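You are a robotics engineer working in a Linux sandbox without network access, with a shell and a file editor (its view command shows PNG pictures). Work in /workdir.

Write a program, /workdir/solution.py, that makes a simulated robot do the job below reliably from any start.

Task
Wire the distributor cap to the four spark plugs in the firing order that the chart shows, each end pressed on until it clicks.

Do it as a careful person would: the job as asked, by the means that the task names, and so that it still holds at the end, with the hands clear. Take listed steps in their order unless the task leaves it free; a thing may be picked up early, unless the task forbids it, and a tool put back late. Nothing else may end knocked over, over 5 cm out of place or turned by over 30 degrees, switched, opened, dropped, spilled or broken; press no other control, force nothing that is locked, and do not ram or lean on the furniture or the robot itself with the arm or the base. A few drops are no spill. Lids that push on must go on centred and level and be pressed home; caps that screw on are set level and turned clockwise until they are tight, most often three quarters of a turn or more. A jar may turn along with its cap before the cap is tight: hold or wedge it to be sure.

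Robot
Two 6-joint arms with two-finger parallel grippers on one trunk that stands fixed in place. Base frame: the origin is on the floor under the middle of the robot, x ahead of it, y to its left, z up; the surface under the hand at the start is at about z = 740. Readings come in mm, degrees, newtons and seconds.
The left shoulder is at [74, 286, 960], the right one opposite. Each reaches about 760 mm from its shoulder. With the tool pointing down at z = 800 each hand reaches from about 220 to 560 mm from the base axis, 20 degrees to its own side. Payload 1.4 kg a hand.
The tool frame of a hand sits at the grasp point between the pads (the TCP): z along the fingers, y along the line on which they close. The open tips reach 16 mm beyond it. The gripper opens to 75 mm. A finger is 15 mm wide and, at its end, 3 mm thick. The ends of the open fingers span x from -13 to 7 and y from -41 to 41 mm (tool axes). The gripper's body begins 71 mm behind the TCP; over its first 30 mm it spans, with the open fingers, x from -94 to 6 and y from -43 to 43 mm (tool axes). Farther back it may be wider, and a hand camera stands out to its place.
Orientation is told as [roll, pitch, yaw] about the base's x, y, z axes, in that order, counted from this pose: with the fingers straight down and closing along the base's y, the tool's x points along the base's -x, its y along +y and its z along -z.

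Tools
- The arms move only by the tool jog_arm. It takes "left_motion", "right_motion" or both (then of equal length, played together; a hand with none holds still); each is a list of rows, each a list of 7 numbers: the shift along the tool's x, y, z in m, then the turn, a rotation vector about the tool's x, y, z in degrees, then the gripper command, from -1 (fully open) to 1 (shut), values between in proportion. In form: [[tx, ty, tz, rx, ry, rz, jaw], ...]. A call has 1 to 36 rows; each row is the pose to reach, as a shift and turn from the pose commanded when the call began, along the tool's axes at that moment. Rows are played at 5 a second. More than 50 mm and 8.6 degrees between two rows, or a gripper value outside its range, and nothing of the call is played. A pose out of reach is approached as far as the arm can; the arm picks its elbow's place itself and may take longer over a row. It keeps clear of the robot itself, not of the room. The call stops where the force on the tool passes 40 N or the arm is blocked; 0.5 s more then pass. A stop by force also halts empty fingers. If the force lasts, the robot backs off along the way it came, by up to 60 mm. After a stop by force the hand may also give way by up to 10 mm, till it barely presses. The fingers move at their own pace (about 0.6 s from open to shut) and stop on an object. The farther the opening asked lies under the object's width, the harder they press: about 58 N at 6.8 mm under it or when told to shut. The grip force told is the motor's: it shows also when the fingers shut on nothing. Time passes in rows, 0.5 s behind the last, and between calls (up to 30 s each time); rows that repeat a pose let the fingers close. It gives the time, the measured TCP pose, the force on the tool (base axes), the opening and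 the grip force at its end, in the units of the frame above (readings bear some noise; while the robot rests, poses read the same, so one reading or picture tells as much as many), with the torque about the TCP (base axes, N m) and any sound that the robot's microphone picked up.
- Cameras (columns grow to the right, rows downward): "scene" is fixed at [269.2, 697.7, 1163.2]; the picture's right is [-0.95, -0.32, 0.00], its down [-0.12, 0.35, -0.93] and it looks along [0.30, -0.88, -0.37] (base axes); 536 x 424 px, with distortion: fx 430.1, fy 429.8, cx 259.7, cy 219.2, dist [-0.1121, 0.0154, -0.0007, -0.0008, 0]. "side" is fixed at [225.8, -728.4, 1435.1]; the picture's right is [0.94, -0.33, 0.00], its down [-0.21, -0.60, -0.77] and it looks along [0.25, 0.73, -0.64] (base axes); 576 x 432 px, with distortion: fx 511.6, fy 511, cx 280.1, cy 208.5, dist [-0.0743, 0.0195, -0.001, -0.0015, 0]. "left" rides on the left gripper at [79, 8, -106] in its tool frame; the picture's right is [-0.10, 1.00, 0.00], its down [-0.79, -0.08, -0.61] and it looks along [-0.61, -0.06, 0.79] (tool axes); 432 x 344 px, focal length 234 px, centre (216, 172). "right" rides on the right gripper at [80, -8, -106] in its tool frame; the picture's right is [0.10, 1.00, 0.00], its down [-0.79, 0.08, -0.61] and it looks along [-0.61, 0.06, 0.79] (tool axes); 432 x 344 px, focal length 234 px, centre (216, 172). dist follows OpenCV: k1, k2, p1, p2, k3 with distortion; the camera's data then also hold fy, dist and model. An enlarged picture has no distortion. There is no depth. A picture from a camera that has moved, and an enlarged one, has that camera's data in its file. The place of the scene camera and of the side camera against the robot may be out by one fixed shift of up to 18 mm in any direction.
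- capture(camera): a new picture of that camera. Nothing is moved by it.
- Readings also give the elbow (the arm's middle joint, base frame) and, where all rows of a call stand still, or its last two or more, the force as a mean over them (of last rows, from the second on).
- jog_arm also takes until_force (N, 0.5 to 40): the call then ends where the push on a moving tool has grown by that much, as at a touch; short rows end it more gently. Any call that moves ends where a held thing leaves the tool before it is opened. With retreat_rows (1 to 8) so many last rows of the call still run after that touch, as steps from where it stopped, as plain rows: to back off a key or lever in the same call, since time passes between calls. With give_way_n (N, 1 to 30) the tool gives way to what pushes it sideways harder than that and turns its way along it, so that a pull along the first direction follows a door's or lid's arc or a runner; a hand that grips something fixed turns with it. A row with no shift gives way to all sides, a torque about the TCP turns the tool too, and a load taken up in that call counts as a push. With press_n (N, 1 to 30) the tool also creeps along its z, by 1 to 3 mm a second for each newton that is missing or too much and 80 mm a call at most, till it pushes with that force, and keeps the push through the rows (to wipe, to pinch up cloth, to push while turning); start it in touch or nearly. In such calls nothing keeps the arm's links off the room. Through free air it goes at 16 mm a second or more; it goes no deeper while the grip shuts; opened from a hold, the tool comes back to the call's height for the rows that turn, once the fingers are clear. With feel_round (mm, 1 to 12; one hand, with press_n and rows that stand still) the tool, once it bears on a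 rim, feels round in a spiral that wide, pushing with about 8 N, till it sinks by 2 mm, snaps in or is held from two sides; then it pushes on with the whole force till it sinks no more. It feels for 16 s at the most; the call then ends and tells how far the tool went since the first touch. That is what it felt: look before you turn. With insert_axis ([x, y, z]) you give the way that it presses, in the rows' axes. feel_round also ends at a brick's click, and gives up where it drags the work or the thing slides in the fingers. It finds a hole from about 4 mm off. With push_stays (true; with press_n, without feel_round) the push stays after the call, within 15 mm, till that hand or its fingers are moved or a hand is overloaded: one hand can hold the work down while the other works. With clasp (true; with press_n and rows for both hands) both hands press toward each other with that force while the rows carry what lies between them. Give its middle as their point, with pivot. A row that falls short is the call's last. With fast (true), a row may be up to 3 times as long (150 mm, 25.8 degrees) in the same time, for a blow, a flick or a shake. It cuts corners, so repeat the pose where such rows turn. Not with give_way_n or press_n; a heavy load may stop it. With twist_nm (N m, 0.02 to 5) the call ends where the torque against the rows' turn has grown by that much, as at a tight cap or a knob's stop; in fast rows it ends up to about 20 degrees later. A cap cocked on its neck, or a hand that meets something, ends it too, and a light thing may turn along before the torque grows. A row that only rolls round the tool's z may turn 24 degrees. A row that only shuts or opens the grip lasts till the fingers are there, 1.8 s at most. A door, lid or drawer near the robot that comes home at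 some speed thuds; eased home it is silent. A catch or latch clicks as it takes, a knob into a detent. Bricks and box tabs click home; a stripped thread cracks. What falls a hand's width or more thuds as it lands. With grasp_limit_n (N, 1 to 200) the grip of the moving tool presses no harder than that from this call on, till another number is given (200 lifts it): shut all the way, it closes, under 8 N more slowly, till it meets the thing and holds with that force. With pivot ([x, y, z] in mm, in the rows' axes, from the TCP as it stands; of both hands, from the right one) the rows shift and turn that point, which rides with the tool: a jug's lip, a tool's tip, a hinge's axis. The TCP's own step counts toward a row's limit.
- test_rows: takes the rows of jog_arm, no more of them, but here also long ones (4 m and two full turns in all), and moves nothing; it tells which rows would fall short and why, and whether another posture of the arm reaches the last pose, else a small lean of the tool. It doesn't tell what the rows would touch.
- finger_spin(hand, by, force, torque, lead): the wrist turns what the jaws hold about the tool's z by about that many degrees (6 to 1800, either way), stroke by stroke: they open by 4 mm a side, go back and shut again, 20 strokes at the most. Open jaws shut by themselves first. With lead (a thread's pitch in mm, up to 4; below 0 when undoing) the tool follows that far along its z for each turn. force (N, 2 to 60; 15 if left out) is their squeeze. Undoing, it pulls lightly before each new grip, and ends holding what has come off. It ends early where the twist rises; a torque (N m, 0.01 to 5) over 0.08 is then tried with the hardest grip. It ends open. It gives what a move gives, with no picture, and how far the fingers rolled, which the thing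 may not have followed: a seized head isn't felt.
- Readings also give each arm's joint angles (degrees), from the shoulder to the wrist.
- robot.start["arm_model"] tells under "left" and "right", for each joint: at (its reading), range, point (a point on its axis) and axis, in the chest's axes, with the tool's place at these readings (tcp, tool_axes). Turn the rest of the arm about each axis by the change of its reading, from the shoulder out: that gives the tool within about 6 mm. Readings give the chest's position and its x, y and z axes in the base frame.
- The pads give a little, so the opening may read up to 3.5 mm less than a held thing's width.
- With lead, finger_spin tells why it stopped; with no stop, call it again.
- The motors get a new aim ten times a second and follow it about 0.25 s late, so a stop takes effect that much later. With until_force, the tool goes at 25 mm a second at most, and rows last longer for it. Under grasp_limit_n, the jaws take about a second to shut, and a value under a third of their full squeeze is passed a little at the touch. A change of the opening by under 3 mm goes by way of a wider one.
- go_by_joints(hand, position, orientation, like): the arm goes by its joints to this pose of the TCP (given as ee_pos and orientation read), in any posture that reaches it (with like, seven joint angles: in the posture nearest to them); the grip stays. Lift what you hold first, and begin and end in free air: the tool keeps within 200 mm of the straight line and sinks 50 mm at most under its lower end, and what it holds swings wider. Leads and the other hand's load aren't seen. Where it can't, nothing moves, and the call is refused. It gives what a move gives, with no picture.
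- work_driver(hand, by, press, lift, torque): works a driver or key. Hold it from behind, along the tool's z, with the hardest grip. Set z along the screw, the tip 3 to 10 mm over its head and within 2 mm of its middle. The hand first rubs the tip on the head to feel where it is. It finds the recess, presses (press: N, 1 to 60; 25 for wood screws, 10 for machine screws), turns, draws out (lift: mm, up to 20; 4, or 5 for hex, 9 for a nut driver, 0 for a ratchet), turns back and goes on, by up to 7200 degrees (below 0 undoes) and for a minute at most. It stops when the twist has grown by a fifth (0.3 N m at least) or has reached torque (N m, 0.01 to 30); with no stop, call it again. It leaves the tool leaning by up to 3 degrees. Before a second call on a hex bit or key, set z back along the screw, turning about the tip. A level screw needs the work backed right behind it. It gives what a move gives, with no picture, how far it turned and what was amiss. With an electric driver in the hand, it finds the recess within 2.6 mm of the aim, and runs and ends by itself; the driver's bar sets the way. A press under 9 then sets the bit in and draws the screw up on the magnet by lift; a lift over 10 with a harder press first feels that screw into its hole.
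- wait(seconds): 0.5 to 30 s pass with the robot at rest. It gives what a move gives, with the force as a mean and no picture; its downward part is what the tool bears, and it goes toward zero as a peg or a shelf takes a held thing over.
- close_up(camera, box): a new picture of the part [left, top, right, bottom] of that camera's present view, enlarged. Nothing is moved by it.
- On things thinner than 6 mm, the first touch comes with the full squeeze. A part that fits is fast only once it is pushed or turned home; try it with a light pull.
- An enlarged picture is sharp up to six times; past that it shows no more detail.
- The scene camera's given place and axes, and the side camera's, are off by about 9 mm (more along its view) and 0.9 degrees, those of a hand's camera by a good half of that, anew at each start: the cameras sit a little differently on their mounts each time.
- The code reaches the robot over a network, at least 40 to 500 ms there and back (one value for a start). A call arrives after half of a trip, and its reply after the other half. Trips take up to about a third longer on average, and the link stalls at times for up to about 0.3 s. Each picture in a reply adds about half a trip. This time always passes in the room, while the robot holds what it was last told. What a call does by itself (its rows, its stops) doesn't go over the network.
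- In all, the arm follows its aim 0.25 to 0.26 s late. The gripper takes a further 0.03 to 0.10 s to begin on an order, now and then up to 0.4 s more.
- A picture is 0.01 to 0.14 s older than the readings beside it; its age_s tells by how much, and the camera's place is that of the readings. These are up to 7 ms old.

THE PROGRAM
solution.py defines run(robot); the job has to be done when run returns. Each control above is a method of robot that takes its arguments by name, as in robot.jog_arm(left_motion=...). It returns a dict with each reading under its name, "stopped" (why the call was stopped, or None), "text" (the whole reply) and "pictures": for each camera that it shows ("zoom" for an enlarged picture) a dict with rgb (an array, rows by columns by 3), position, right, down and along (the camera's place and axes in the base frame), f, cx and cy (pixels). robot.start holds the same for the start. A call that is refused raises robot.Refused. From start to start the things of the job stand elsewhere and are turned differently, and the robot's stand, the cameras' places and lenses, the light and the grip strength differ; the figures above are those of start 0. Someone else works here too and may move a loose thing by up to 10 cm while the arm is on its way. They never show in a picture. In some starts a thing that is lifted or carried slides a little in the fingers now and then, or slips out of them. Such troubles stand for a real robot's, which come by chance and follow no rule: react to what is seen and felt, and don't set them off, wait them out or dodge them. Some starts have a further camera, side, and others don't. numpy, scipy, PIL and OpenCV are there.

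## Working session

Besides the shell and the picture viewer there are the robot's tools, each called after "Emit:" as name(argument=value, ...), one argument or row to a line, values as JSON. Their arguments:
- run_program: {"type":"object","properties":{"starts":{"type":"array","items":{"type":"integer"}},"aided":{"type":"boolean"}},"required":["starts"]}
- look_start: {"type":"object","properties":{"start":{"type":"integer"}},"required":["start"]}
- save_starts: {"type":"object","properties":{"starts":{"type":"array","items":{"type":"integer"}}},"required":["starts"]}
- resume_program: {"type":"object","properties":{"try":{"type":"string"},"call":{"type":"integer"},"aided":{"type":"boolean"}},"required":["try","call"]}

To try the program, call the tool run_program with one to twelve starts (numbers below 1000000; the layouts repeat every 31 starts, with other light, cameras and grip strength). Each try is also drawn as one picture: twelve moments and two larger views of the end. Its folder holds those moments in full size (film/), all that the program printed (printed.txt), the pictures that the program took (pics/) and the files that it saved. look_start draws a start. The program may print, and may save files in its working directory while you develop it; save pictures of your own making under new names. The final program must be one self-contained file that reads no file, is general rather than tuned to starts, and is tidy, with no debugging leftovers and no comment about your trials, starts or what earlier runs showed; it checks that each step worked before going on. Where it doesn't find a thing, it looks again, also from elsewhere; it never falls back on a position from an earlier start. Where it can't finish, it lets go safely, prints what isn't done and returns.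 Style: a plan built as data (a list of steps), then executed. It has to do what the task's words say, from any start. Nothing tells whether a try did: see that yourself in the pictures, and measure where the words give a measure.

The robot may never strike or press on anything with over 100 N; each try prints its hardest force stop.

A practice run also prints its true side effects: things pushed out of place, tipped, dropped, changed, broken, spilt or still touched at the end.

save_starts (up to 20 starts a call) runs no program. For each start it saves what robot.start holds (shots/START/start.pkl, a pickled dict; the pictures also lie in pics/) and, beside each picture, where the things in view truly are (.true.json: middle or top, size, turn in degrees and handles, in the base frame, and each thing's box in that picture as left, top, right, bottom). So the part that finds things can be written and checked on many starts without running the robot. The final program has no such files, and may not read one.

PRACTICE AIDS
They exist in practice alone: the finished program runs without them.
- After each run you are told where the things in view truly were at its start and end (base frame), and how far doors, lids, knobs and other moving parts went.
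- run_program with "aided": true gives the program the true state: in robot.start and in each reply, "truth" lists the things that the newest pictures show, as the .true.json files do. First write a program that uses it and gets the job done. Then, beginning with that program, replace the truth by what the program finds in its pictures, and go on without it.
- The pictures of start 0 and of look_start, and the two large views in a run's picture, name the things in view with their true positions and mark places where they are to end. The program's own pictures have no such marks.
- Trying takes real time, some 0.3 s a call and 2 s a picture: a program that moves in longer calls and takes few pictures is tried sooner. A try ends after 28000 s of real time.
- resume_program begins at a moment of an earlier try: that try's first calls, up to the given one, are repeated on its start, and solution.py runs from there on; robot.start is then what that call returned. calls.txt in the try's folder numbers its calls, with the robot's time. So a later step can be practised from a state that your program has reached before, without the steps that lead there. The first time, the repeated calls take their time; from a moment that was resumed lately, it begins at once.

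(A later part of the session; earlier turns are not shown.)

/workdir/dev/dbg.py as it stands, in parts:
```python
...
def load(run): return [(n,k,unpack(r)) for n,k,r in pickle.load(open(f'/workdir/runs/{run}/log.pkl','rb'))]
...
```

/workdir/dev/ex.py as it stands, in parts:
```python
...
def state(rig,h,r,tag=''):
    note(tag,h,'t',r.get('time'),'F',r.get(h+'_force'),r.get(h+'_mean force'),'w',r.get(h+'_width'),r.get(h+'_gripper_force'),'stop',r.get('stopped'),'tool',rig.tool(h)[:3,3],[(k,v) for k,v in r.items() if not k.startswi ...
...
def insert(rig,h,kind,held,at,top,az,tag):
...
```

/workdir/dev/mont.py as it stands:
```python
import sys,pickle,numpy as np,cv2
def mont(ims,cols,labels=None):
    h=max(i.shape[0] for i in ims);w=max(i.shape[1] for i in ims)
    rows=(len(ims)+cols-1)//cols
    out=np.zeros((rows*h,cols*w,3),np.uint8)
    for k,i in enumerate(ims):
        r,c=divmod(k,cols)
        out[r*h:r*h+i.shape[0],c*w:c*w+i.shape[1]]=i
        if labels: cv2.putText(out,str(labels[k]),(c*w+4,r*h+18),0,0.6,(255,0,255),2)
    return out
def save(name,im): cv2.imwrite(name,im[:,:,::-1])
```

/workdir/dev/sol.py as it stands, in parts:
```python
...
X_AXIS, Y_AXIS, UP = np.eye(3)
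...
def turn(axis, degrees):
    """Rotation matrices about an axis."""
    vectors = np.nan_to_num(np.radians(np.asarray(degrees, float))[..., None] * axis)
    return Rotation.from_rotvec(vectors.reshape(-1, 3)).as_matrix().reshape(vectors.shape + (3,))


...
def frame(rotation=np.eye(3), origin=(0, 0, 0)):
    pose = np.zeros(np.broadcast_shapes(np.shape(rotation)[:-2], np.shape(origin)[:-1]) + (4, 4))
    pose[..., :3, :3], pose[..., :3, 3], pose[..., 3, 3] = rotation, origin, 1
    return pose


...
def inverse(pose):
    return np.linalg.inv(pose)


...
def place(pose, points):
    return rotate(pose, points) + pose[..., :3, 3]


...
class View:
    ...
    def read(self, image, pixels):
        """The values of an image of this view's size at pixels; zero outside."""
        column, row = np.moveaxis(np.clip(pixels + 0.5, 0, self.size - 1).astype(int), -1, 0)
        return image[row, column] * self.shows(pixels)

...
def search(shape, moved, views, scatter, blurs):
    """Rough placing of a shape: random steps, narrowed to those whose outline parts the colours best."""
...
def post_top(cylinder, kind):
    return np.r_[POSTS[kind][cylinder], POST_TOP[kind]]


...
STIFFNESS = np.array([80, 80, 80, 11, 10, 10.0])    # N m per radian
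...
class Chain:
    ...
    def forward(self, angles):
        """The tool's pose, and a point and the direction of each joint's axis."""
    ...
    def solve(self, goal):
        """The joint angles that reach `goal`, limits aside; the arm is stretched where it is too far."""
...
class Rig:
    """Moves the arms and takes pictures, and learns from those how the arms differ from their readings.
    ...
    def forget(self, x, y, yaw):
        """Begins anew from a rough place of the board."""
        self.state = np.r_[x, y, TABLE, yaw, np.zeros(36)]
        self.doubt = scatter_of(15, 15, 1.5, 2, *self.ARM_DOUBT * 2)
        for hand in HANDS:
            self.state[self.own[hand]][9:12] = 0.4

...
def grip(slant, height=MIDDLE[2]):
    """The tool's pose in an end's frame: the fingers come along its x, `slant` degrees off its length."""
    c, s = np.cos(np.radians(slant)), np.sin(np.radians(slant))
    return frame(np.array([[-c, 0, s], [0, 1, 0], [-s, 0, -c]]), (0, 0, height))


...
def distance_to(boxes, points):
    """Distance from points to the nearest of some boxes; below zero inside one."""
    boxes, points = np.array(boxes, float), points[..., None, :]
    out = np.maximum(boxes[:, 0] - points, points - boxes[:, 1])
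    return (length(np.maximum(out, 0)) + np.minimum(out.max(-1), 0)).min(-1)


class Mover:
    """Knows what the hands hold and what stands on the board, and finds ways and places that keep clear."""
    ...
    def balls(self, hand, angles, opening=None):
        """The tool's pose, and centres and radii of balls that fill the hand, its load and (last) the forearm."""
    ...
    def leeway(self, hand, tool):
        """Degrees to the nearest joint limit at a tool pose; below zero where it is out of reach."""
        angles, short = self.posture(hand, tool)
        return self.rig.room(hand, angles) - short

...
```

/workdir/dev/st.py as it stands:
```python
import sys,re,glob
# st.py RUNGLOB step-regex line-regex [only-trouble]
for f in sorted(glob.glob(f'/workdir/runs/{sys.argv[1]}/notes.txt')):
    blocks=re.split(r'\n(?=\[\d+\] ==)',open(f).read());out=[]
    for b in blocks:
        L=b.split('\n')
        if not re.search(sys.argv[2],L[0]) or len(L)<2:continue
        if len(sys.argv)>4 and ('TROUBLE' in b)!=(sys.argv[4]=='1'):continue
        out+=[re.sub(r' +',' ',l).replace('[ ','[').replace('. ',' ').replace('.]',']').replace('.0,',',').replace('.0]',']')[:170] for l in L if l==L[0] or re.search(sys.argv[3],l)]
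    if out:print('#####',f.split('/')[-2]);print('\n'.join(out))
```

View /workdir/view/a.png

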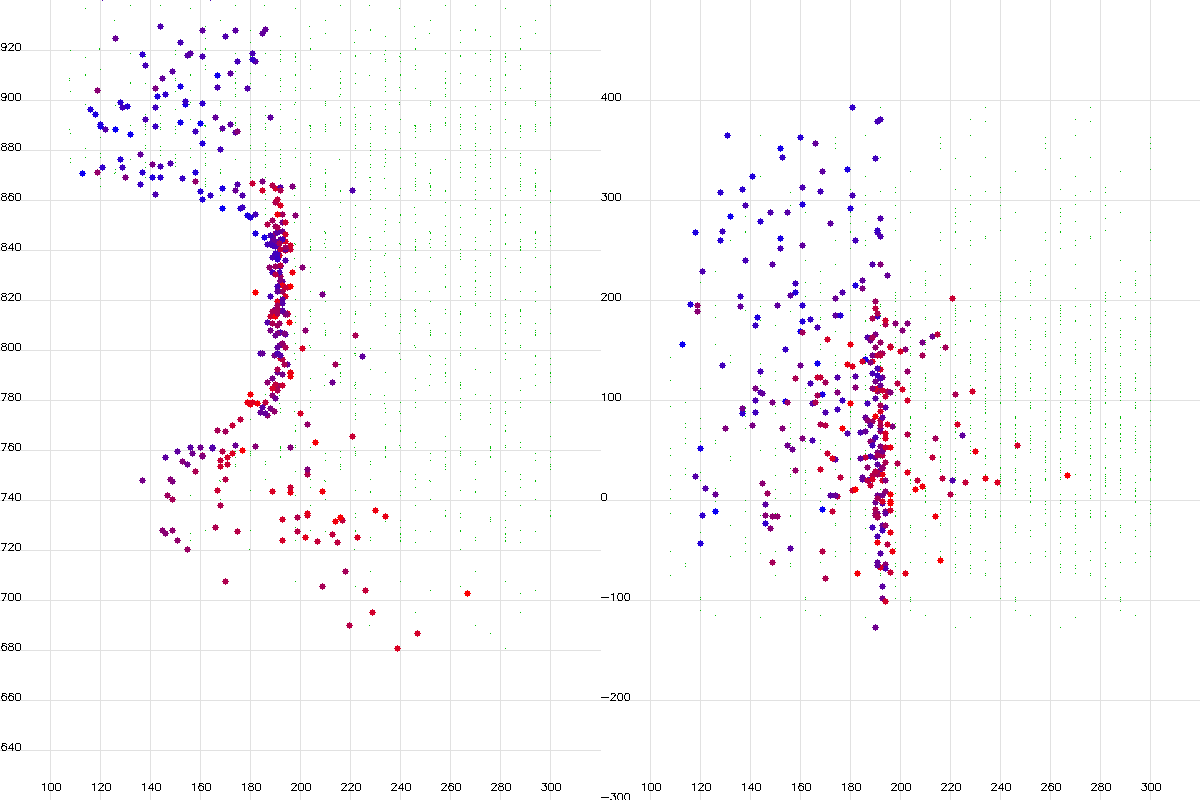

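```bash
cd /workdir; export OMP_NUM_THREADS=1; cat > /tmp/t.py <<'E'
import sys;sys.path.insert(0,'/workdir/dev')
from dbg import *
pos,neg=pickle.load(open('/workdir/dev/body.pkl','rb'))
class R: 
    start=pickle.load(open('/workdir/shots/11/start.pkl','rb'))
rig=Rig(R);rig.forget(500,-80,0);rig.state[4:]=0;mv=Mover(rig)
for box in (((-400,-450,795),(174,450,845)),((-400,-450,790),(174,450,850))):
  for nm,T in(('pos',pos),('neg',neg)):
    tool,c,r=mv.balls('left',rig.chains['left'].solve(T),1)
    g=distance_to([box],c)-r
    print(nm,np.percentile(g.min(1),[0,1,5,25,50,75,95,100]))
    if nm=='pos':
        for k in sorted(set(g.argmin(1))):
            m=g.argmin(1)==k;print('  ball',k,place(inverse(tool[0]),c[0,k]).round(),r[k],m.sum(),np.percentile(g.min(1)[m],[0,10,50,90,100]))
E
python3 /tmp/t.py
```

```text
pos [-19.5 -16.4 -12.3  -2.8   0.7   6.1  18.2  32.6]
  ball 0 [-3.  2.  8.] 8.0 8 [ 8.2  9.2 15.1 18.5 21.6]
  ball 1 [ -6.   3. -12.] 12.0 9 [-2.1 -1.5  4.2 13.5 17.2]
  ball 2 [-13.   3. -34.] 17.0 2 [ 5.3  6.5 11.2 16.  17.2]
  ball 3 [-14.   3. -58.] 20.0 2 [15.7 15.7 15.9 16.1 16.1]
  ball 5 [-3. -2.  8.] 8.0 9 [ 8.1 13.5 17.  25.1 25.6]
  ball 6 [ -6.  -2. -12.] 12.0 9 [-2.2  6.5 14.2 18.4 24.5]
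  ball 7 [-13.  -2. -34.] 17.0 6 [ 0.4  1.5 11.3 23.4 29.7]
  ball 8 [-14.  -2. -58.] 20.0 3 [-1.3  2.6 18.5 23.4 24.6]
  ball 12 [-16. -22. -88.] 23.0 25 [-10.9  -6.7   2.9  16.   19. ]
  ball 13 [-16.  22. -88.] 23.0 5 [ 6.   9.8 17.8 20.9 22.7]
  ball 14 [ -44.    0. -125.] 38.0 2 [-9.  -8.7 -7.8 -6.9 -6.6]
  ball 15 [ -44.    0. -166.] 42.0 32 [-19.5 -16.4 -12.4  -4.   10.1]
  ball 16 [  79.    8. -106.] 18.0 172 [-10.   -4.    0.5   7.6  32.6]
  ball 17 [  40.    0. -112.] 14.0 28 [-12.3  -9.3  -4.1   3.9   6.2]
  ball 18 [ -43.    8. -240.] 45.0 9 [-6.1 -3.4  0.5  7.   9.2]
neg [-15.5  -1.6   6.7  27.7  53.4  82.9 109.7 158. ]
pos [-21.3 -19.2 -15.5  -4.3  -0.    4.   16.6  30.3]
  ball 0 [-3.  2.  8.] 8.0 11 [ 2.5  6.3 10.2 15.9 16.6]
  ball 1 [ -6.   3. -12.] 12.0 6 [-7.1 -5.1  1.7 12.5 16.6]
  ball 2 [-13.   3. -34.] 17.0 1 [3.2 3.2 3.2 3.2 3.2]
  ball 3 [-14.   3. -58.] 20.0 2 [14.8 14.8 14.8 14.9 14.9]
  ball 5 [-3. -2.  8.] 8.0 10 [ 7.2 11.1 15.4 22.1 22.7]
  ball 6 [ -6.  -2. -12.] 12.0 10 [-3.5 -2.4 10.1 17.7 24.5]
  ball 7 [-13.  -2. -34.] 17.0 3 [ 2.   3.9 11.8 14.7 15.4]
  ball 8 [-14.  -2. -58.] 20.0 2 [-1.8  0.1  7.7 15.2 17.1]
  ball 12 [-16. -22. -88.] 23.0 23 [-8.3 -2.4  7.1 15.6 30.3]
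  ball 13 [-16.  22. -88.] 23.0 6 [ 6.   9.2 15.5 19.  19.7]
  ball 14 [ -44.    0. -125.] 38.0 2 [-11.  -10.4  -8.   -5.6  -5. ]
  ball 15 [ -44.    0. -166.] 42.0 33 [-21.3 -19.2 -15.4  -7.5  -0.6]
  ball 16 [  79.    8. -106.] 18.0 176 [-11.6  -5.   -0.    4.   27. ]
  ball 17 [  40.    0. -112.] 14.0 24 [-15.6 -11.4  -7.4  -2.2   1.4]
  ball 18 [ -43.    8. -240.] 45.0 12 [-8.  -5.1 -1.2  4.4  6. ]
neg [-16.2  -4.6   5.1  24.7  50.1  80.6 108.2 154.6]
```

```bash
cd /workdir; export OMP_NUM_THREADS=1; cat > /tmp/t.py <<'E'
import sys;sys.path.insert(0,'/workdir/dev')
from dbg import *
from scipy.optimize import least_squares
pos,neg=pickle.load(open('/workdir/dev/body.pkl','rb'))
class R: 
    start=pickle.load(open('/workdir/shots/11/start.pkl','rb'))
rig=Rig(R);rig.forget(500,-80,0);rig.state[4:]=0;mv=Mover(rig)
box=((-400,-450,795),(174,450,845))
tool,c,r=mv.balls('left',rig.chains['left'].solve(pos),1)
g=distance_to([box],c)-r
for T,gg in zip(pos,g):
    if gg.min()>10: print(round(gg.min()),gg.argmin(),'tcp',T[:3,3].round(),'x',T[:3,0].round(1),'y',T[:3,1].round(1),'cam',place(T,(79,8,-106)).round())
E
python3 /tmp/t.py | head -60
```

```text
13 16 tcp [228. -51. 830.] x [-0.2  0.8 -0.6] y [1.  0.3 0.1] cam [197.  73. 865.]
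16 12 tcp [206. 337. 792.] x [-0.9  0.5  0. ] y [0.5 0.8 0.2] cam [131. 365. 897.]
16 13 tcp [203.  17. 784.] x [-0.9 -0.5 -0. ] y [-0.5  0.9 -0. ] cam [126. -12. 888.]
10 12 tcp [224.  40. 740.] x [-0.2  0.8 -0.5] y [ 1.   0.2 -0.1] cam [213. 163. 787.]
24 16 tcp [218.  73. 831.] x [-0.4  0.8 -0.5] y [ 0.9  0.4 -0. ] cam [174. 185. 887.]
23 13 tcp [211. 229. 784.] x [-0.6 -0.8 -0. ] y [-0.8  0.6  0.1] cam [160. 168. 891.]
19 12 tcp [213.  50. 790.] x [-0.7  0.7  0. ] y [0.7 0.7 0.1] cam [154.  98. 898.]
13 12 tcp [224. -55. 741.] x [-0.2  0.9 -0.5] y [ 1.   0.1 -0.1] cam [225.  65. 797.]
14 6 tcp [192. 151. 777.] x [-0.8  0.5  0.4] y [0.6 0.8 0. ] cam [167. 173. 905.]
25 5 tcp [200.  10. 872.] x [-0.4  0.8 -0.4] y [ 0.9  0.4 -0.1] cam [164. 117. 941.]
17 0 tcp [198. 126. 790.] x [-0.7 -0.7  0.3] y [-0.7  0.7  0.1] cam [175.  91. 916.]
17 1 tcp [198. 211. 785.] x [-0.8 -0.6  0.2] y [-0.6  0.8 -0. ] cam [143. 182. 901.]
20 16 tcp [225. 106. 792.] x [-0.7  0.7 -0.2] y [0.7 0.7 0.1] cam [161. 179. 883.]
17 5 tcp [196.   7. 860.] x [-0.6  0.7 -0.3] y [ 0.8  0.6 -0.2] cam [144. 107. 929.]
18 13 tcp [203.   9. 762.] x [-0.6 -0.7  0.4] y [-0.8  0.6 -0.1] cam [172.   4. 890.]
15 0 tcp [142. 116. 875.] x [-0.3  0.9 -0.4] y [ 0.9  0.3 -0.1] cam [121. 228. 941.]
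22 0 tcp [127. -92. 881.] x [-0.3  0.9 -0.4] y [ 1.   0.2 -0.2] cam [118.  23. 945.]
17 2 tcp [189. 244. 762.] x [-0.7 -0.6  0.3] y [-0.6  0.8  0.1] cam [158. 216. 887.]
13 7 tcp [179. 344. 762.] x [-0.8  0.4  0.5] y [0.5 0.9 0. ] cam [166. 356. 893.]
13 6 tcp [191. 265. 780.] x [-0.7  0.5  0.5] y [0.6 0.8 0.1] cam [172. 276. 910.]
33 16 tcp [220. -96. 798.] x [-0.2  0.9 -0.4] y [ 1.   0.2 -0.2] cam [221.  19. 864.]
13 1 tcp [191. 326. 789.] x [-0.8 -0.5  0.4] y [-0.5  0.8  0. ] cam [161. 312. 917.]
25 8 tcp [213. 286. 793.] x [-0.8  0.7 -0.1] y [ 0.7  0.8 -0. ] cam [152. 351. 891.]
17 7 tcp [184. 314. 758.] x [-0.8  0.5  0.5] y [0.5 0.8 0. ] cam [169. 328. 889.]
17 5 tcp [ 175. -107.  875.] x [-0.4  0.8 -0.5] y [0.9 0.5 0. ] cam [126.   5. 925.]
15 5 tcp [196. 268. 792.] x [-0.7  0.6  0.4] y [ 0.6  0.8 -0.1] cam [181. 304. 918.]
21 5 tcp [196.  -4. 867.] x [-0.4  0.7 -0.6] y [ 0.9  0.5 -0.1] cam [142. 111. 905.]
11 0 tcp [194. 245. 800.] x [-0.8 -0.5  0.5] y [-0.6  0.8 -0.1] cam [161. 254. 928.]
17 12 tcp [232. -27. 799.] x [-0.1  0.6 -0.8] y [ 1.   0.1 -0.1] cam [222. 105. 806.]
10 15 tcp [288.  56. 729.] x [-0.4  0.4 -0.8] y [ 0.8  0.6 -0. ] cam [215. 166. 723.]
17 6 tcp [198. 215. 790.] x [-0.8  0.6  0.1] y [ 0.6  0.8 -0. ] cam [152. 262. 905.]
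11 16 tcp [208. -32. 834.] x [-0.6  0.6 -0.6] y [ 0.8  0.6 -0.2] cam [141.  75. 874.]
14 6 tcp [193.  95. 787.] x [-0.7  0.6  0.4] y [ 0.6  0.8 -0.1] cam [182. 123. 916.]
15 0 tcp [199.  92. 797.] x [-0.6 -0.6  0.5] y [-0.7  0.7  0. ] cam [186.  82. 928.]
25 5 tcp [192.  81. 875.] x [-0.4  0.6 -0.7] y [0.8 0.6 0. ] cam [119. 188. 904.]
15 6 tcp [192.  39. 776.] x [-0.7  0.6  0.4] y [ 0.6  0.8 -0. ] cam [179.  67. 905.]
18 13 tcp [202. 329. 783.] x [-0.8 -0.6 -0. ] y [-0.6  0.8  0.1] cam [132. 283. 886.]
26 5 tcp [201. 100. 872.] x [-0.2  0.9 -0.5] y [1.  0.2 0. ] cam [185. 219. 927.]
16 3 tcp [202.   3. 797.] x [-0.9 -0.4 -0.1] y [-0.5  0.9  0.1] cam [120. -44. 890.]
17 16 tcp [187. 266. 756.] x [-0.7  0.6  0.3] y [ 0.6  0.8 -0.1] cam [168. 308. 880.]
16 0 tcp [199. 257. 799.] x [-0.7 -0.6  0.3] y [-0.6  0.8 -0.1] cam [152. 251. 923.]
19 8 tcp [206. 241. 799.] x [-0.9  0.3 -0.1] y [0.3 1.  0.1] cam [118. 267. 894.]
16 5 tcp [199. 336. 798.] x [-0.6  0.7  0.2] y [ 0.7  0.7 -0.1] cam [181. 392. 916.]
25 16 tcp [222. -45. 822.] x [-0.8  0.5 -0.4] y [0.5 0.8 0.2] cam [122.  11. 888.]
16 3 tcp [203.  91. 795.] x [-0.9 -0.5 -0.1] y [-0.5  0.9  0. ] cam [120.  52. 890.]
30 7 tcp [220. -41. 835.] x [-0.2  0.9 -0.5] y [1.  0.3 0.1] cam [188.  74. 893.]
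25 6 tcp [207.  79. 798.] x [-0.7  0.7  0.1] y [ 0.7  0.7 -0. ] cam [167. 137. 910.]
16 12 tcp [202. 162. 777.] x [-0.8  0.6  0.2] y [0.6 0.8 0.1] cam [161. 195. 899.]
24 16 tcp [210. -16. 855.] x [-0.2  0.7 -0.6] y [0.9 0.3 0. ] cam [175. 108. 887.]
```

```bash
cd /workdir; export OMP_NUM_THREADS=1; sed -i 's/solve(pos),1)/solve(pos),75)/; s/>10:/>8:/' /tmp/t.py; echo 'print(np.percentile(g.min(1),[0,1,5,25,50,75,95,100]))' >> /tmp/t.py; python3 /tmp/t.py | tail -30
```

```text
15 5 tcp [200.  10. 872.] x [-0.4  0.8 -0.4] y [ 0.9  0.4 -0.1] cam [164. 117. 941.]
9 5 tcp [196.   7. 860.] x [-0.6  0.7 -0.3] y [ 0.8  0.6 -0.2] cam [144. 107. 929.]
12 0 tcp [142. 116. 875.] x [-0.3  0.9 -0.4] y [ 0.9  0.3 -0.1] cam [121. 228. 941.]
15 0 tcp [127. -92. 881.] x [-0.3  0.9 -0.4] y [ 1.   0.2 -0.2] cam [118.  23. 945.]
16 5 tcp [ 175. -107.  875.] x [-0.4  0.8 -0.5] y [0.9 0.5 0. ] cam [126.   5. 925.]
12 5 tcp [196.  -4. 867.] x [-0.4  0.7 -0.6] y [ 0.9  0.5 -0.1] cam [142. 111. 905.]
10 15 tcp [288.  56. 729.] x [-0.4  0.4 -0.8] y [ 0.8  0.6 -0. ] cam [215. 166. 723.]
8 16 tcp [310.  15. 860.] x [-0.6  0.2 -0.8] y [ 0.4  0.9 -0. ] cam [192.  75. 864.]
16 5 tcp [192.  81. 875.] x [-0.4  0.6 -0.7] y [0.8 0.6 0. ] cam [119. 188. 904.]
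13 5 tcp [201. 100. 872.] x [-0.2  0.9 -0.5] y [1.  0.2 0. ] cam [185. 219. 927.]
10 16 tcp [220. 213. 794.] x [-0.9  0.3 -0.3] y [ 0.3  0.9 -0.2] cam [129. 269. 873.]
9 18 tcp [258. -75. 774.] x [-0.1  0.3 -0.9] y [ 1.   0.3 -0. ] cam [230.  49. 736.]
[-19.5 -16.4 -12.3  -5.   -1.9   1.    7.1  16.1]
```

```bash
cd /workdir; export OMP_NUM_THREADS=1; cat > /tmp/t.py <<'E'
import sys;sys.path.insert(0,'/workdir/dev')
from dbg import *
class R: 
    start=pickle.load(open('/workdir/shots/11/start.pkl','rb'))
rig=Rig(R);rig.forget(500,-80,0);rig.state[4:]=0;mv=Mover(rig)
box=((-400,-450,795),(175,450,848))
def aim(ch,A,F):
    tool,p,ax=ch.forward(A);lev=np.cross(ax,tool[:3,3]-p)/1000
    return A+np.degrees(lev@F/STIFFNESS)
def gap(h,A):
    tool,c,r=mv.balls(h,A,17);return (distance_to([box],c)-r).min()
for x,yaw in((425,-6),(445,-4),(445,6),(465,0),(495,0)):
  B=frame(turn(UP,yaw),(x,-55,740))
  for h,cyl,bs in(('left',2,(-35,-45)),('right',2,(45,)),('left',1,(-45,-60,-75)),('right',3,(45,60,75))):
    for b in bs:
      for sl in(62,):
        ch=rig.chains[h]
        T=B@frame(turn(UP,b),post_top(cyl,'orange')-20.5*UP)@grip(sl)
        A=ch.solve(T);out=[]
        for F in (15,20):
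            best=None
            for H in np.arange(0,16,1):
                gs=[(gap(h,aim(ch,A,np.r_[H*np.cos(a),H*np.sin(a),-F])),round(np.degrees(a))) for a in np.radians(np.arange(-60,61,20))]
                if max(gs)[0]>0: best=(int(H),max(gs)[1]);break
            out.append((round(gap(h,aim(ch,A,-F*UP))),best))
        print(x,yaw,h,cyl,b,sl,'lee',round(mv.leeway(h,T)),'static',round(gap(h,A)),out)
E
python3 /tmp/t.py
```

```text
425 -6 left 2 -35 62 lee 23 static 7 [(-20, (11, -20)), (-19, (14, -20))]
425 -6 left 2 -45 62 lee 22 static 24 [(-9, (4, 0)), (-19, (8, -20))]
425 -6 right 2 45 62 lee 18 static 4 [(-24, (14, 20)), (-23, None)]
425 -6 left 1 -45 62 lee 14 static 30 [(-10, (6, -20)), (-25, (10, -20))]
425 -6 left 1 -60 62 lee 16 static 58 [(8, (0, 60)), (-2, (1, -20))]
425 -6 left 1 -75 62 lee 23 static 73 [(35, (0, 60)), (22, (0, 60))]
425 -6 right 3 45 62 lee 7 static -2 [(-33, None), (-29, None)]
425 -6 right 3 60 62 lee 8 static 24 [(-18, (8, 20)), (-29, (12, 20))]
425 -6 right 3 75 62 lee 12 static 51 [(3, (0, 60)), (-7, (3, 20))]
445 -4 left 2 -35 62 lee 27 static 22 [(-6, (3, 0)), (-16, (8, -20))]
445 -4 left 2 -45 62 lee 26 static 39 [(4, (0, 60)), (-11, (4, -20))]
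445 -4 right 2 45 62 lee 19 static 26 [(-8, (6, 20)), (-21, (10, 20))]
445 -4 left 1 -45 62 lee 17 static 43 [(-1, (1, -20)), (-14, (5, -20))]
445 -4 left 1 -60 62 lee 20 static 72 [(18, (0, 60)), (5, (0, 60))]
445 -4 left 1 -75 62 lee 26 static 87 [(48, (0, 60)), (35, (0, 60))]
445 -4 right 3 45 62 lee 10 static 22 [(-17, (9, 20)), (-27, (14, 20))]
445 -4 right 3 60 62 lee 11 static 49 [(-3, (2, 20)), (-15, (6, 20))]
445 -4 right 3 75 62 lee 16 static 72 [(25, (0, 60)), (9, (0, 60))]
445 6 left 2 -35 62 lee 35 static 4 [(-16, (7, 0)), (-13, (11, 0))]
445 6 left 2 -45 62 lee 32 static 18 [(-8, (3, 0)), (-13, (8, -20))]
445 6 right 2 45 62 lee 14 static 39 [(-3, (3, 20)), (-19, (8, 20))]
445 6 left 1 -45 62 lee 20 static 13 [(-16, (10, -20)), (-21, (14, -20))]
445 6 left 1 -60 62 lee 19 static 39 [(0, (1, -20)), (-16, (5, -20))]
445 6 left 1 -75 62 lee 22 static 64 [(20, (0, 60)), (8, (0, 60))]
445 6 right 3 45 62 lee 8 static 44 [(-6, (4, 20)), (-21, (8, 20))]
445 6 right 3 60 62 lee 13 static 71 [(17, (0, 60)), (1, (0, 60))]
445 6 right 3 75 62 lee 22 static 87 [(52, (0, 60)), (40, (0, 60))]
465 0 left 2 -35 62 lee 32 static 34 [(6, (0, 60)), (-8, (3, -20))]
465 0 left 2 -45 62 lee 30 static 50 [(11, (0, 60)), (0, (0, 60))]
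465 0 right 2 45 62 lee 20 static 50 [(3, (0, 60)), (-7, (3, 40))]
465 0 left 1 -45 62 lee 21 static 50 [(4, (0, 60)), (-6, (2, -20))]
465 0 left 1 -60 62 lee 23 static 78 [(23, (0, 60)), (10, (0, 60))]
465 0 left 1 -75 62 lee 28 static 96 [(56, (0, 60)), (39, (0, 60))]
465 0 right 3 45 62 lee 12 static 50 [(-3, (2, 20)), (-13, (7, 20))]
465 0 right 3 60 62 lee 16 static 78 [(19, (0, 60)), (3, (0, 60))]
465 0 right 3 75 62 lee 23 static 96 [(56, (0, 60)), (39, (0, 60))]
495 0 left 2 -35 62 lee 36 static 64 [(22, (0, 60)), (15, (0, 60))]
495 0 left 2 -45 62 lee 35 static 80 [(32, (0, 60)), (20, (0, 60))]
495 0 right 2 45 62 lee 25 static 80 [(24, (0, 60)), (10, (0, 60))]
495 0 left 1 -45 62 lee 26 static 80 [(25, (0, 60)), (11, (0, 60))]
495 0 left 1 -60 62 lee 28 static 101 [(49, (0, 60)), (31, (0, 60))]
495 0 left 1 -75 62 lee 34 static 124 [(84, (0, 60)), (66, (0, 60))]
495 0 right 3 45 62 lee 18 static 80 [(18, (0, 60)), (3, (0, 60))]
495 0 right 3 60 62 lee 22 static 102 [(46, (0, 60)), (26, (0, 60))]
495 0 right 3 75 62 lee 30 static 125 [(85, (0, 60)), (67, (0, 60))]
```

```bash
cd /workdir; export OMP_NUM_THREADS=1; python3 dev/st.py '017_start21' 'enter|press' 'held|tip|TROUBLE|SEATED|!!|sight' | head -60; python3 dev/st.py '017_start14' 'enter|press' 'held|tip|TROUBLE|SEATED|!!|sight' | sed -n 30,80p
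```

```text
##### 017_start21
[64] == enter (1, 'black') t 85.3
[67] sight right Shape True 0.71 [0.8 -0.9 -0.3 0.1 -0.2 0.2]
[67] held [17.8 -0.3 6.1] slant 65 tip [0.6 -1.4 -2.8] true ([485, -176, 892], 2)
[70] sight right Shape True 0.63 [0.4 0.4 0 0 -0.1 0 ]
[70] held [17 -0.3 7.8] slant 65 tip [1.4 1.5 -1.6] true ([482, -176, 893], 2)
[71] tip [-2.2 4.6 -10.2]
[71] == enter (1, 'orange') t 93.2
[74] sight left Shape True 0.51 [-0 -1.6 -2.1 -0.1 0.6 -0 ]
[74] held [-4 -0.3 12 ] slant 62 tip [4 -2.2 17.2] true ([368, -90, 861], 0)
[77] sight left Shape True 0.49 [-0 -0.1 -0.7 0 0.3 -0.2]
[77] held [-4.4 -0.3 12.6] slant 62 tip [0.3 0.5 4.1] true ([365, -86, 848], 1)
[78] tip [-1 0.2 -10 ]
[78] == press (1, 'black') t 101.2
[78] tip [-1.9 5.9 -11.5]
[81] TROUBLE press (1, 'black') the black end did not click
[113] == enter (1, 'black') t 153.3
[116] sight right Shape True 0.7 [0.2 0.2 -0.1 0.1 -0.1 0.1]
[116] held [0.9 0 11.8] slant 64 tip [12.2 -0.6 6.2] true ([484, -176, 901], 5)
[119] sight right Shape True 0.77 [0.2 0.7 -0.4 0.2 -0.1 0.1]
[119] held [-0.2 0.1 13.4] slant 61 tip [4.5 -1.1 2.9] true ([481, -186, 898], 5)
[120] tip [-0.3 0.3 -4.2]
[120] == enter (1, 'orange') t 161.4
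[123] sight left Shape True 0.49 [-0.5 -0.8 -0.4 -0.1 0.2 -0.1]
[123] held [-4.6 -0.4 13 ] slant 61 tip [1.6 0.4 14 ] true ([366, -86, 858], 1)
[126] sight left Shape True 0.49 [-0.2 0.5 -0.3 -0.1 0.2 -0.1]
[126] held [-4.4 -0.4 12.6] slant 61 tip [-1 1.2 4.4] true ([364, -84, 849], 1)
[127] tip [-1.2 -0.5 -10.1]
[127] == press (1, 'black') t 169.2
[127] tip [-0.2 0.5 -4.3]
[128] !! None | heard snap | w 16.5 15.4
[128] SEATED black [0.2 0.3 -12.5]
[130] sight right Shape True 0.71 [0.4 0.8 -0.4 0.1 -0.1 0.1]
[130] held [-0.1 0.1 13.3] slant 60 tip [0.2 -0.1 -12.7] true ([479, -189, 883], 2)
[130] == press (1, 'orange') t 171.8
[130] tip [-1.2 -0.5 -10.2]
[131] !! None | heard snap | w 16.5 15.4
[131] SEATED orange [1.9 -1.7 -21.7]
[133] sight left Shape True 0.37 [-1.4 -0.2 -1.7 -0.2 -0.3 0.2]
[133] held [-4.8 -0.5 13.4] slant 60 tip [4.7 0 -20.9] true ([367, -87, 824], 2)
[108] held [-2.6 -0 -0.9] slant 63 tip [-3.2 3.5 3.2] true ([479, -88, 883], 2)
[109] tip [0.1 1.4 -3.8]
[109] == enter (3, 'orange') t 144.6
[112] sight right Shape True 0.53 [4 2.2 -3.4 -0.5 -0.2 0.8]
[112] held [-4.5 0.1 5.4] slant 61 tip [2.7 -4.1 10.5] true ([372, -94, 855], 1)
[115] sight right Shape True 0.53 [2.3 1.3 -2.2 -0.3 0 0.5]
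[115] held [-4.7 -0 5.6] slant 61 tip [-0 -0.9 4 ] true ([368, -91, 848], 1)
[116] tip [-3.9 1 -10 ]
[116] == press (3, 'black') t 152.2
[116] tip [5.5 -3.3 -3.5]
[117] !! None | heard snap | w 15.5 16.6
[117] SEATED black [6.6 -3.6 -11.1]
[119] sight left Shape True 0.52 [0.3 0.9 0.1 -0 0 -0.1]
[119] held [-3.8 -0.1 0.4] slant 62 tip [4.5 -0 -11.8] true ([479, -88, 883], 2)
[119] == press (3, 'orange') t 155.2
[119] tip [-3.8 0.8 -10 ]
[122] TROUBLE press (3, 'orange') the orange end did not click
[122] == enter (3, 'orange') t 159.3
[125] sight right Shape True 0.47 [2.9 2.1 -2.7 0.2 0.1 0.4]
[125] held [-5.5 0.2 7.1] slant 61 tip [-2.5 -0.5 -6.5] true ([366, -92, 838], 5)
[128] sight right Shape False 0.15 [2.3 -1 -1.4 0.3 0.6 0 ]
[128] TROUBLE enter (3, 'orange') the board was not recognised from close by
[128] == enter (3, 'orange') t 163.7
[131] sight right Shape True 0.49 [0.6 1.1 -1.2 -0 0.1 0.1]
[131] held [-4.8 0.1 5.8] slant 60 tip [-19.8 -7.3 2.5] true ([352, -103, 847], 4)
[134] sight right Shape True 0.53 [0 0.8 -0.5 -0.1 -0.2 0.1]
[134] held [-4.7 -0 5.6] slant 61 tip [-5.2 -1.3 1.5] true ([364, -93, 846], 2)
[135] tip [-2.6 0.6 -10.6]
[135] == press (3, 'orange') t 172.9
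[135] tip [-2.6 0.6 -10.6]
[138] TROUBLE press (3, 'orange') the orange end did not click
[138] == enter (3, 'orange') t 175.9
[141] sight right Shape True 0.48 [2.3 1.5 -1.9 0.3 0.1 0.3]
[141] held [-4.9 0.1 6.1] slant 61 tip [-3.6 -0.6 -6.9] true ([366, -92, 837], 5)
[144] sight right Shape True 0.48 [2.2 3.1 -1.7 0.4 0 0.3]
[144] held [-5.1 0.1 6.2] slant 61 tip [-3.5 -0.1 -3.5] true ([365, -92, 842], 3)
[145] tip [-30.8 -15.9 -24.4]
[145] == press (3, 'orange') t 183.8
[145] tip [-30.8 -15.9 -24.4]
[148] TROUBLE press (3, 'orange') the orange end did not click
[148] == enter (3, 'orange') t 186.6
[151] sight right Shape True 0.48 [-0.5 1.1 -0 -0.3 0.1 -0.1]
[151] held [-4.8 0 5.8] slant 61 tip [-14 -5.5 -13 ] true ([359, -97, 831], 12)
[154] sight right Shape True 0.5 [-0.6 1.1 0.7 -0.4 0 -0.1]
[154] held [-4.7 0 5.6] slant 61 tip [-11.6 -4.8 -6.8] true ([360, -98, 838], 4)
[155] tip [-10.3 -6.1 -10.1]
[155] == press (3, 'orange') t 196.7
[155] tip [-10.3 -6.1 -10.1]
[158] TROUBLE press (3, 'orange') the orange end did not click
```

```bash
cd /workdir; export OMP_NUM_THREADS=1; cat > dev/bias.py <<'E'
import sys,re,glob,numpy as np
np.set_printoptions(suppress=True,precision=1,linewidth=200)
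BE={(1,'black'):68,(1,'orange'):-25,(3,'black'):-68,(3,'orange'):20,(4,'black'):-85,(4,'orange'):20,(2,'black'):85,(2,'orange'):-25}
R={'black':[],'orange':[]};S={'black':[],'orange':[]}
num=lambda s:np.array(list(map(float,re.findall(r'-?[\d.]+',s))))
for f in sorted(glob.glob(f'/workdir/runs/{sys.argv[1]}/notes.txt')):
    T=open(f).read();free={};seat={}
    for b in re.split(r'\n(?=\[\d+\] ==)',T):
        m=re.match(r"\[\d+\] == (enter|press) \((\d), '(\w+)'",b)
        if not m:continue
        key=(int(m[2]),m[3])
        bb=re.search(r'bearing (-?[\d.]+)',b)
        if bb:BE[key]=float(bb[1])
        for h in re.finditer(r'held (\[.*?\]) slant (\d+) tip (\[.*?\]) true \((\[.*?\]), (\d+)',b):
            if m[1]=='enter' and 2<num(h[3])[2]<8 and int(h[5])<3: free.setdefault(key,[]).append((num(h[3]),num(h[4]),num(h[1]),BE[key]))
            if m[1]=='press' and 'SEATED' in b: seat[key]=num(h[4]);S[key[1]].append(np.r_[num(h[3]),num(h[1])[2]])
    for key in seat:
        for tip,true,held,be in free.get(key,[]):
            d=true-seat[key];a=np.radians(be);d=np.array([d[0]*np.cos(a)+d[1]*np.sin(a),-d[0]*np.sin(a)+d[1]*np.cos(a),d[2]-(12.4 if key[1]=='black' else 20.5)])
            R[key[1]].append(np.r_[tip-d,held[2]])
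for k in R:
    print(k,'free est-true',len(R[k]),np.mean(R[k],0),np.std(R[k],0),'seated',len(S[k]),np.mean(S[k],0),np.std(S[k],0));print(np.array(R[k]).T[[0,3]])
E
python3 dev/bias.py '017_*'
```

```text
black free est-true 15 [0.2 0.4 1.3 3.6] [1.8 0.9 3.9 5.7] seated 20 [  2.3   0.  -11.9   4.5] [1.8 0.1 0.4 5.7]
[[ 1.1  1.3  1.6  1.   2.1  0.7 -3.2  0.9  0.3 -3.   1.3  0.6  1.1 -3.4  1.1]
 [ 9.6 -2.   9.2 -1.4 -0.4 -2.2 -0.9  8.6 11.8 -3.5 -0.4 -1.2  8.5  6.1 12.9]]
orange free est-true 13 [0.9 0.4 0.3 4.9] [1.7 0.4 0.3 6.1] seated 16 [  1.8  -0.1 -20.4   3.5] [2.3 0.3 0.4 6.1]
[[ 1.8 -0.8 -1.6  3.5  1.9 -0.1 -0.5  0.2  2.5  3.  -0.8  0.   2.9]
 [-3.1  4.9  7.8  9.8  9.2  8.3 -4.5 -2.6 12.6 12.6  9.8 -1.2 -0.2]]
```

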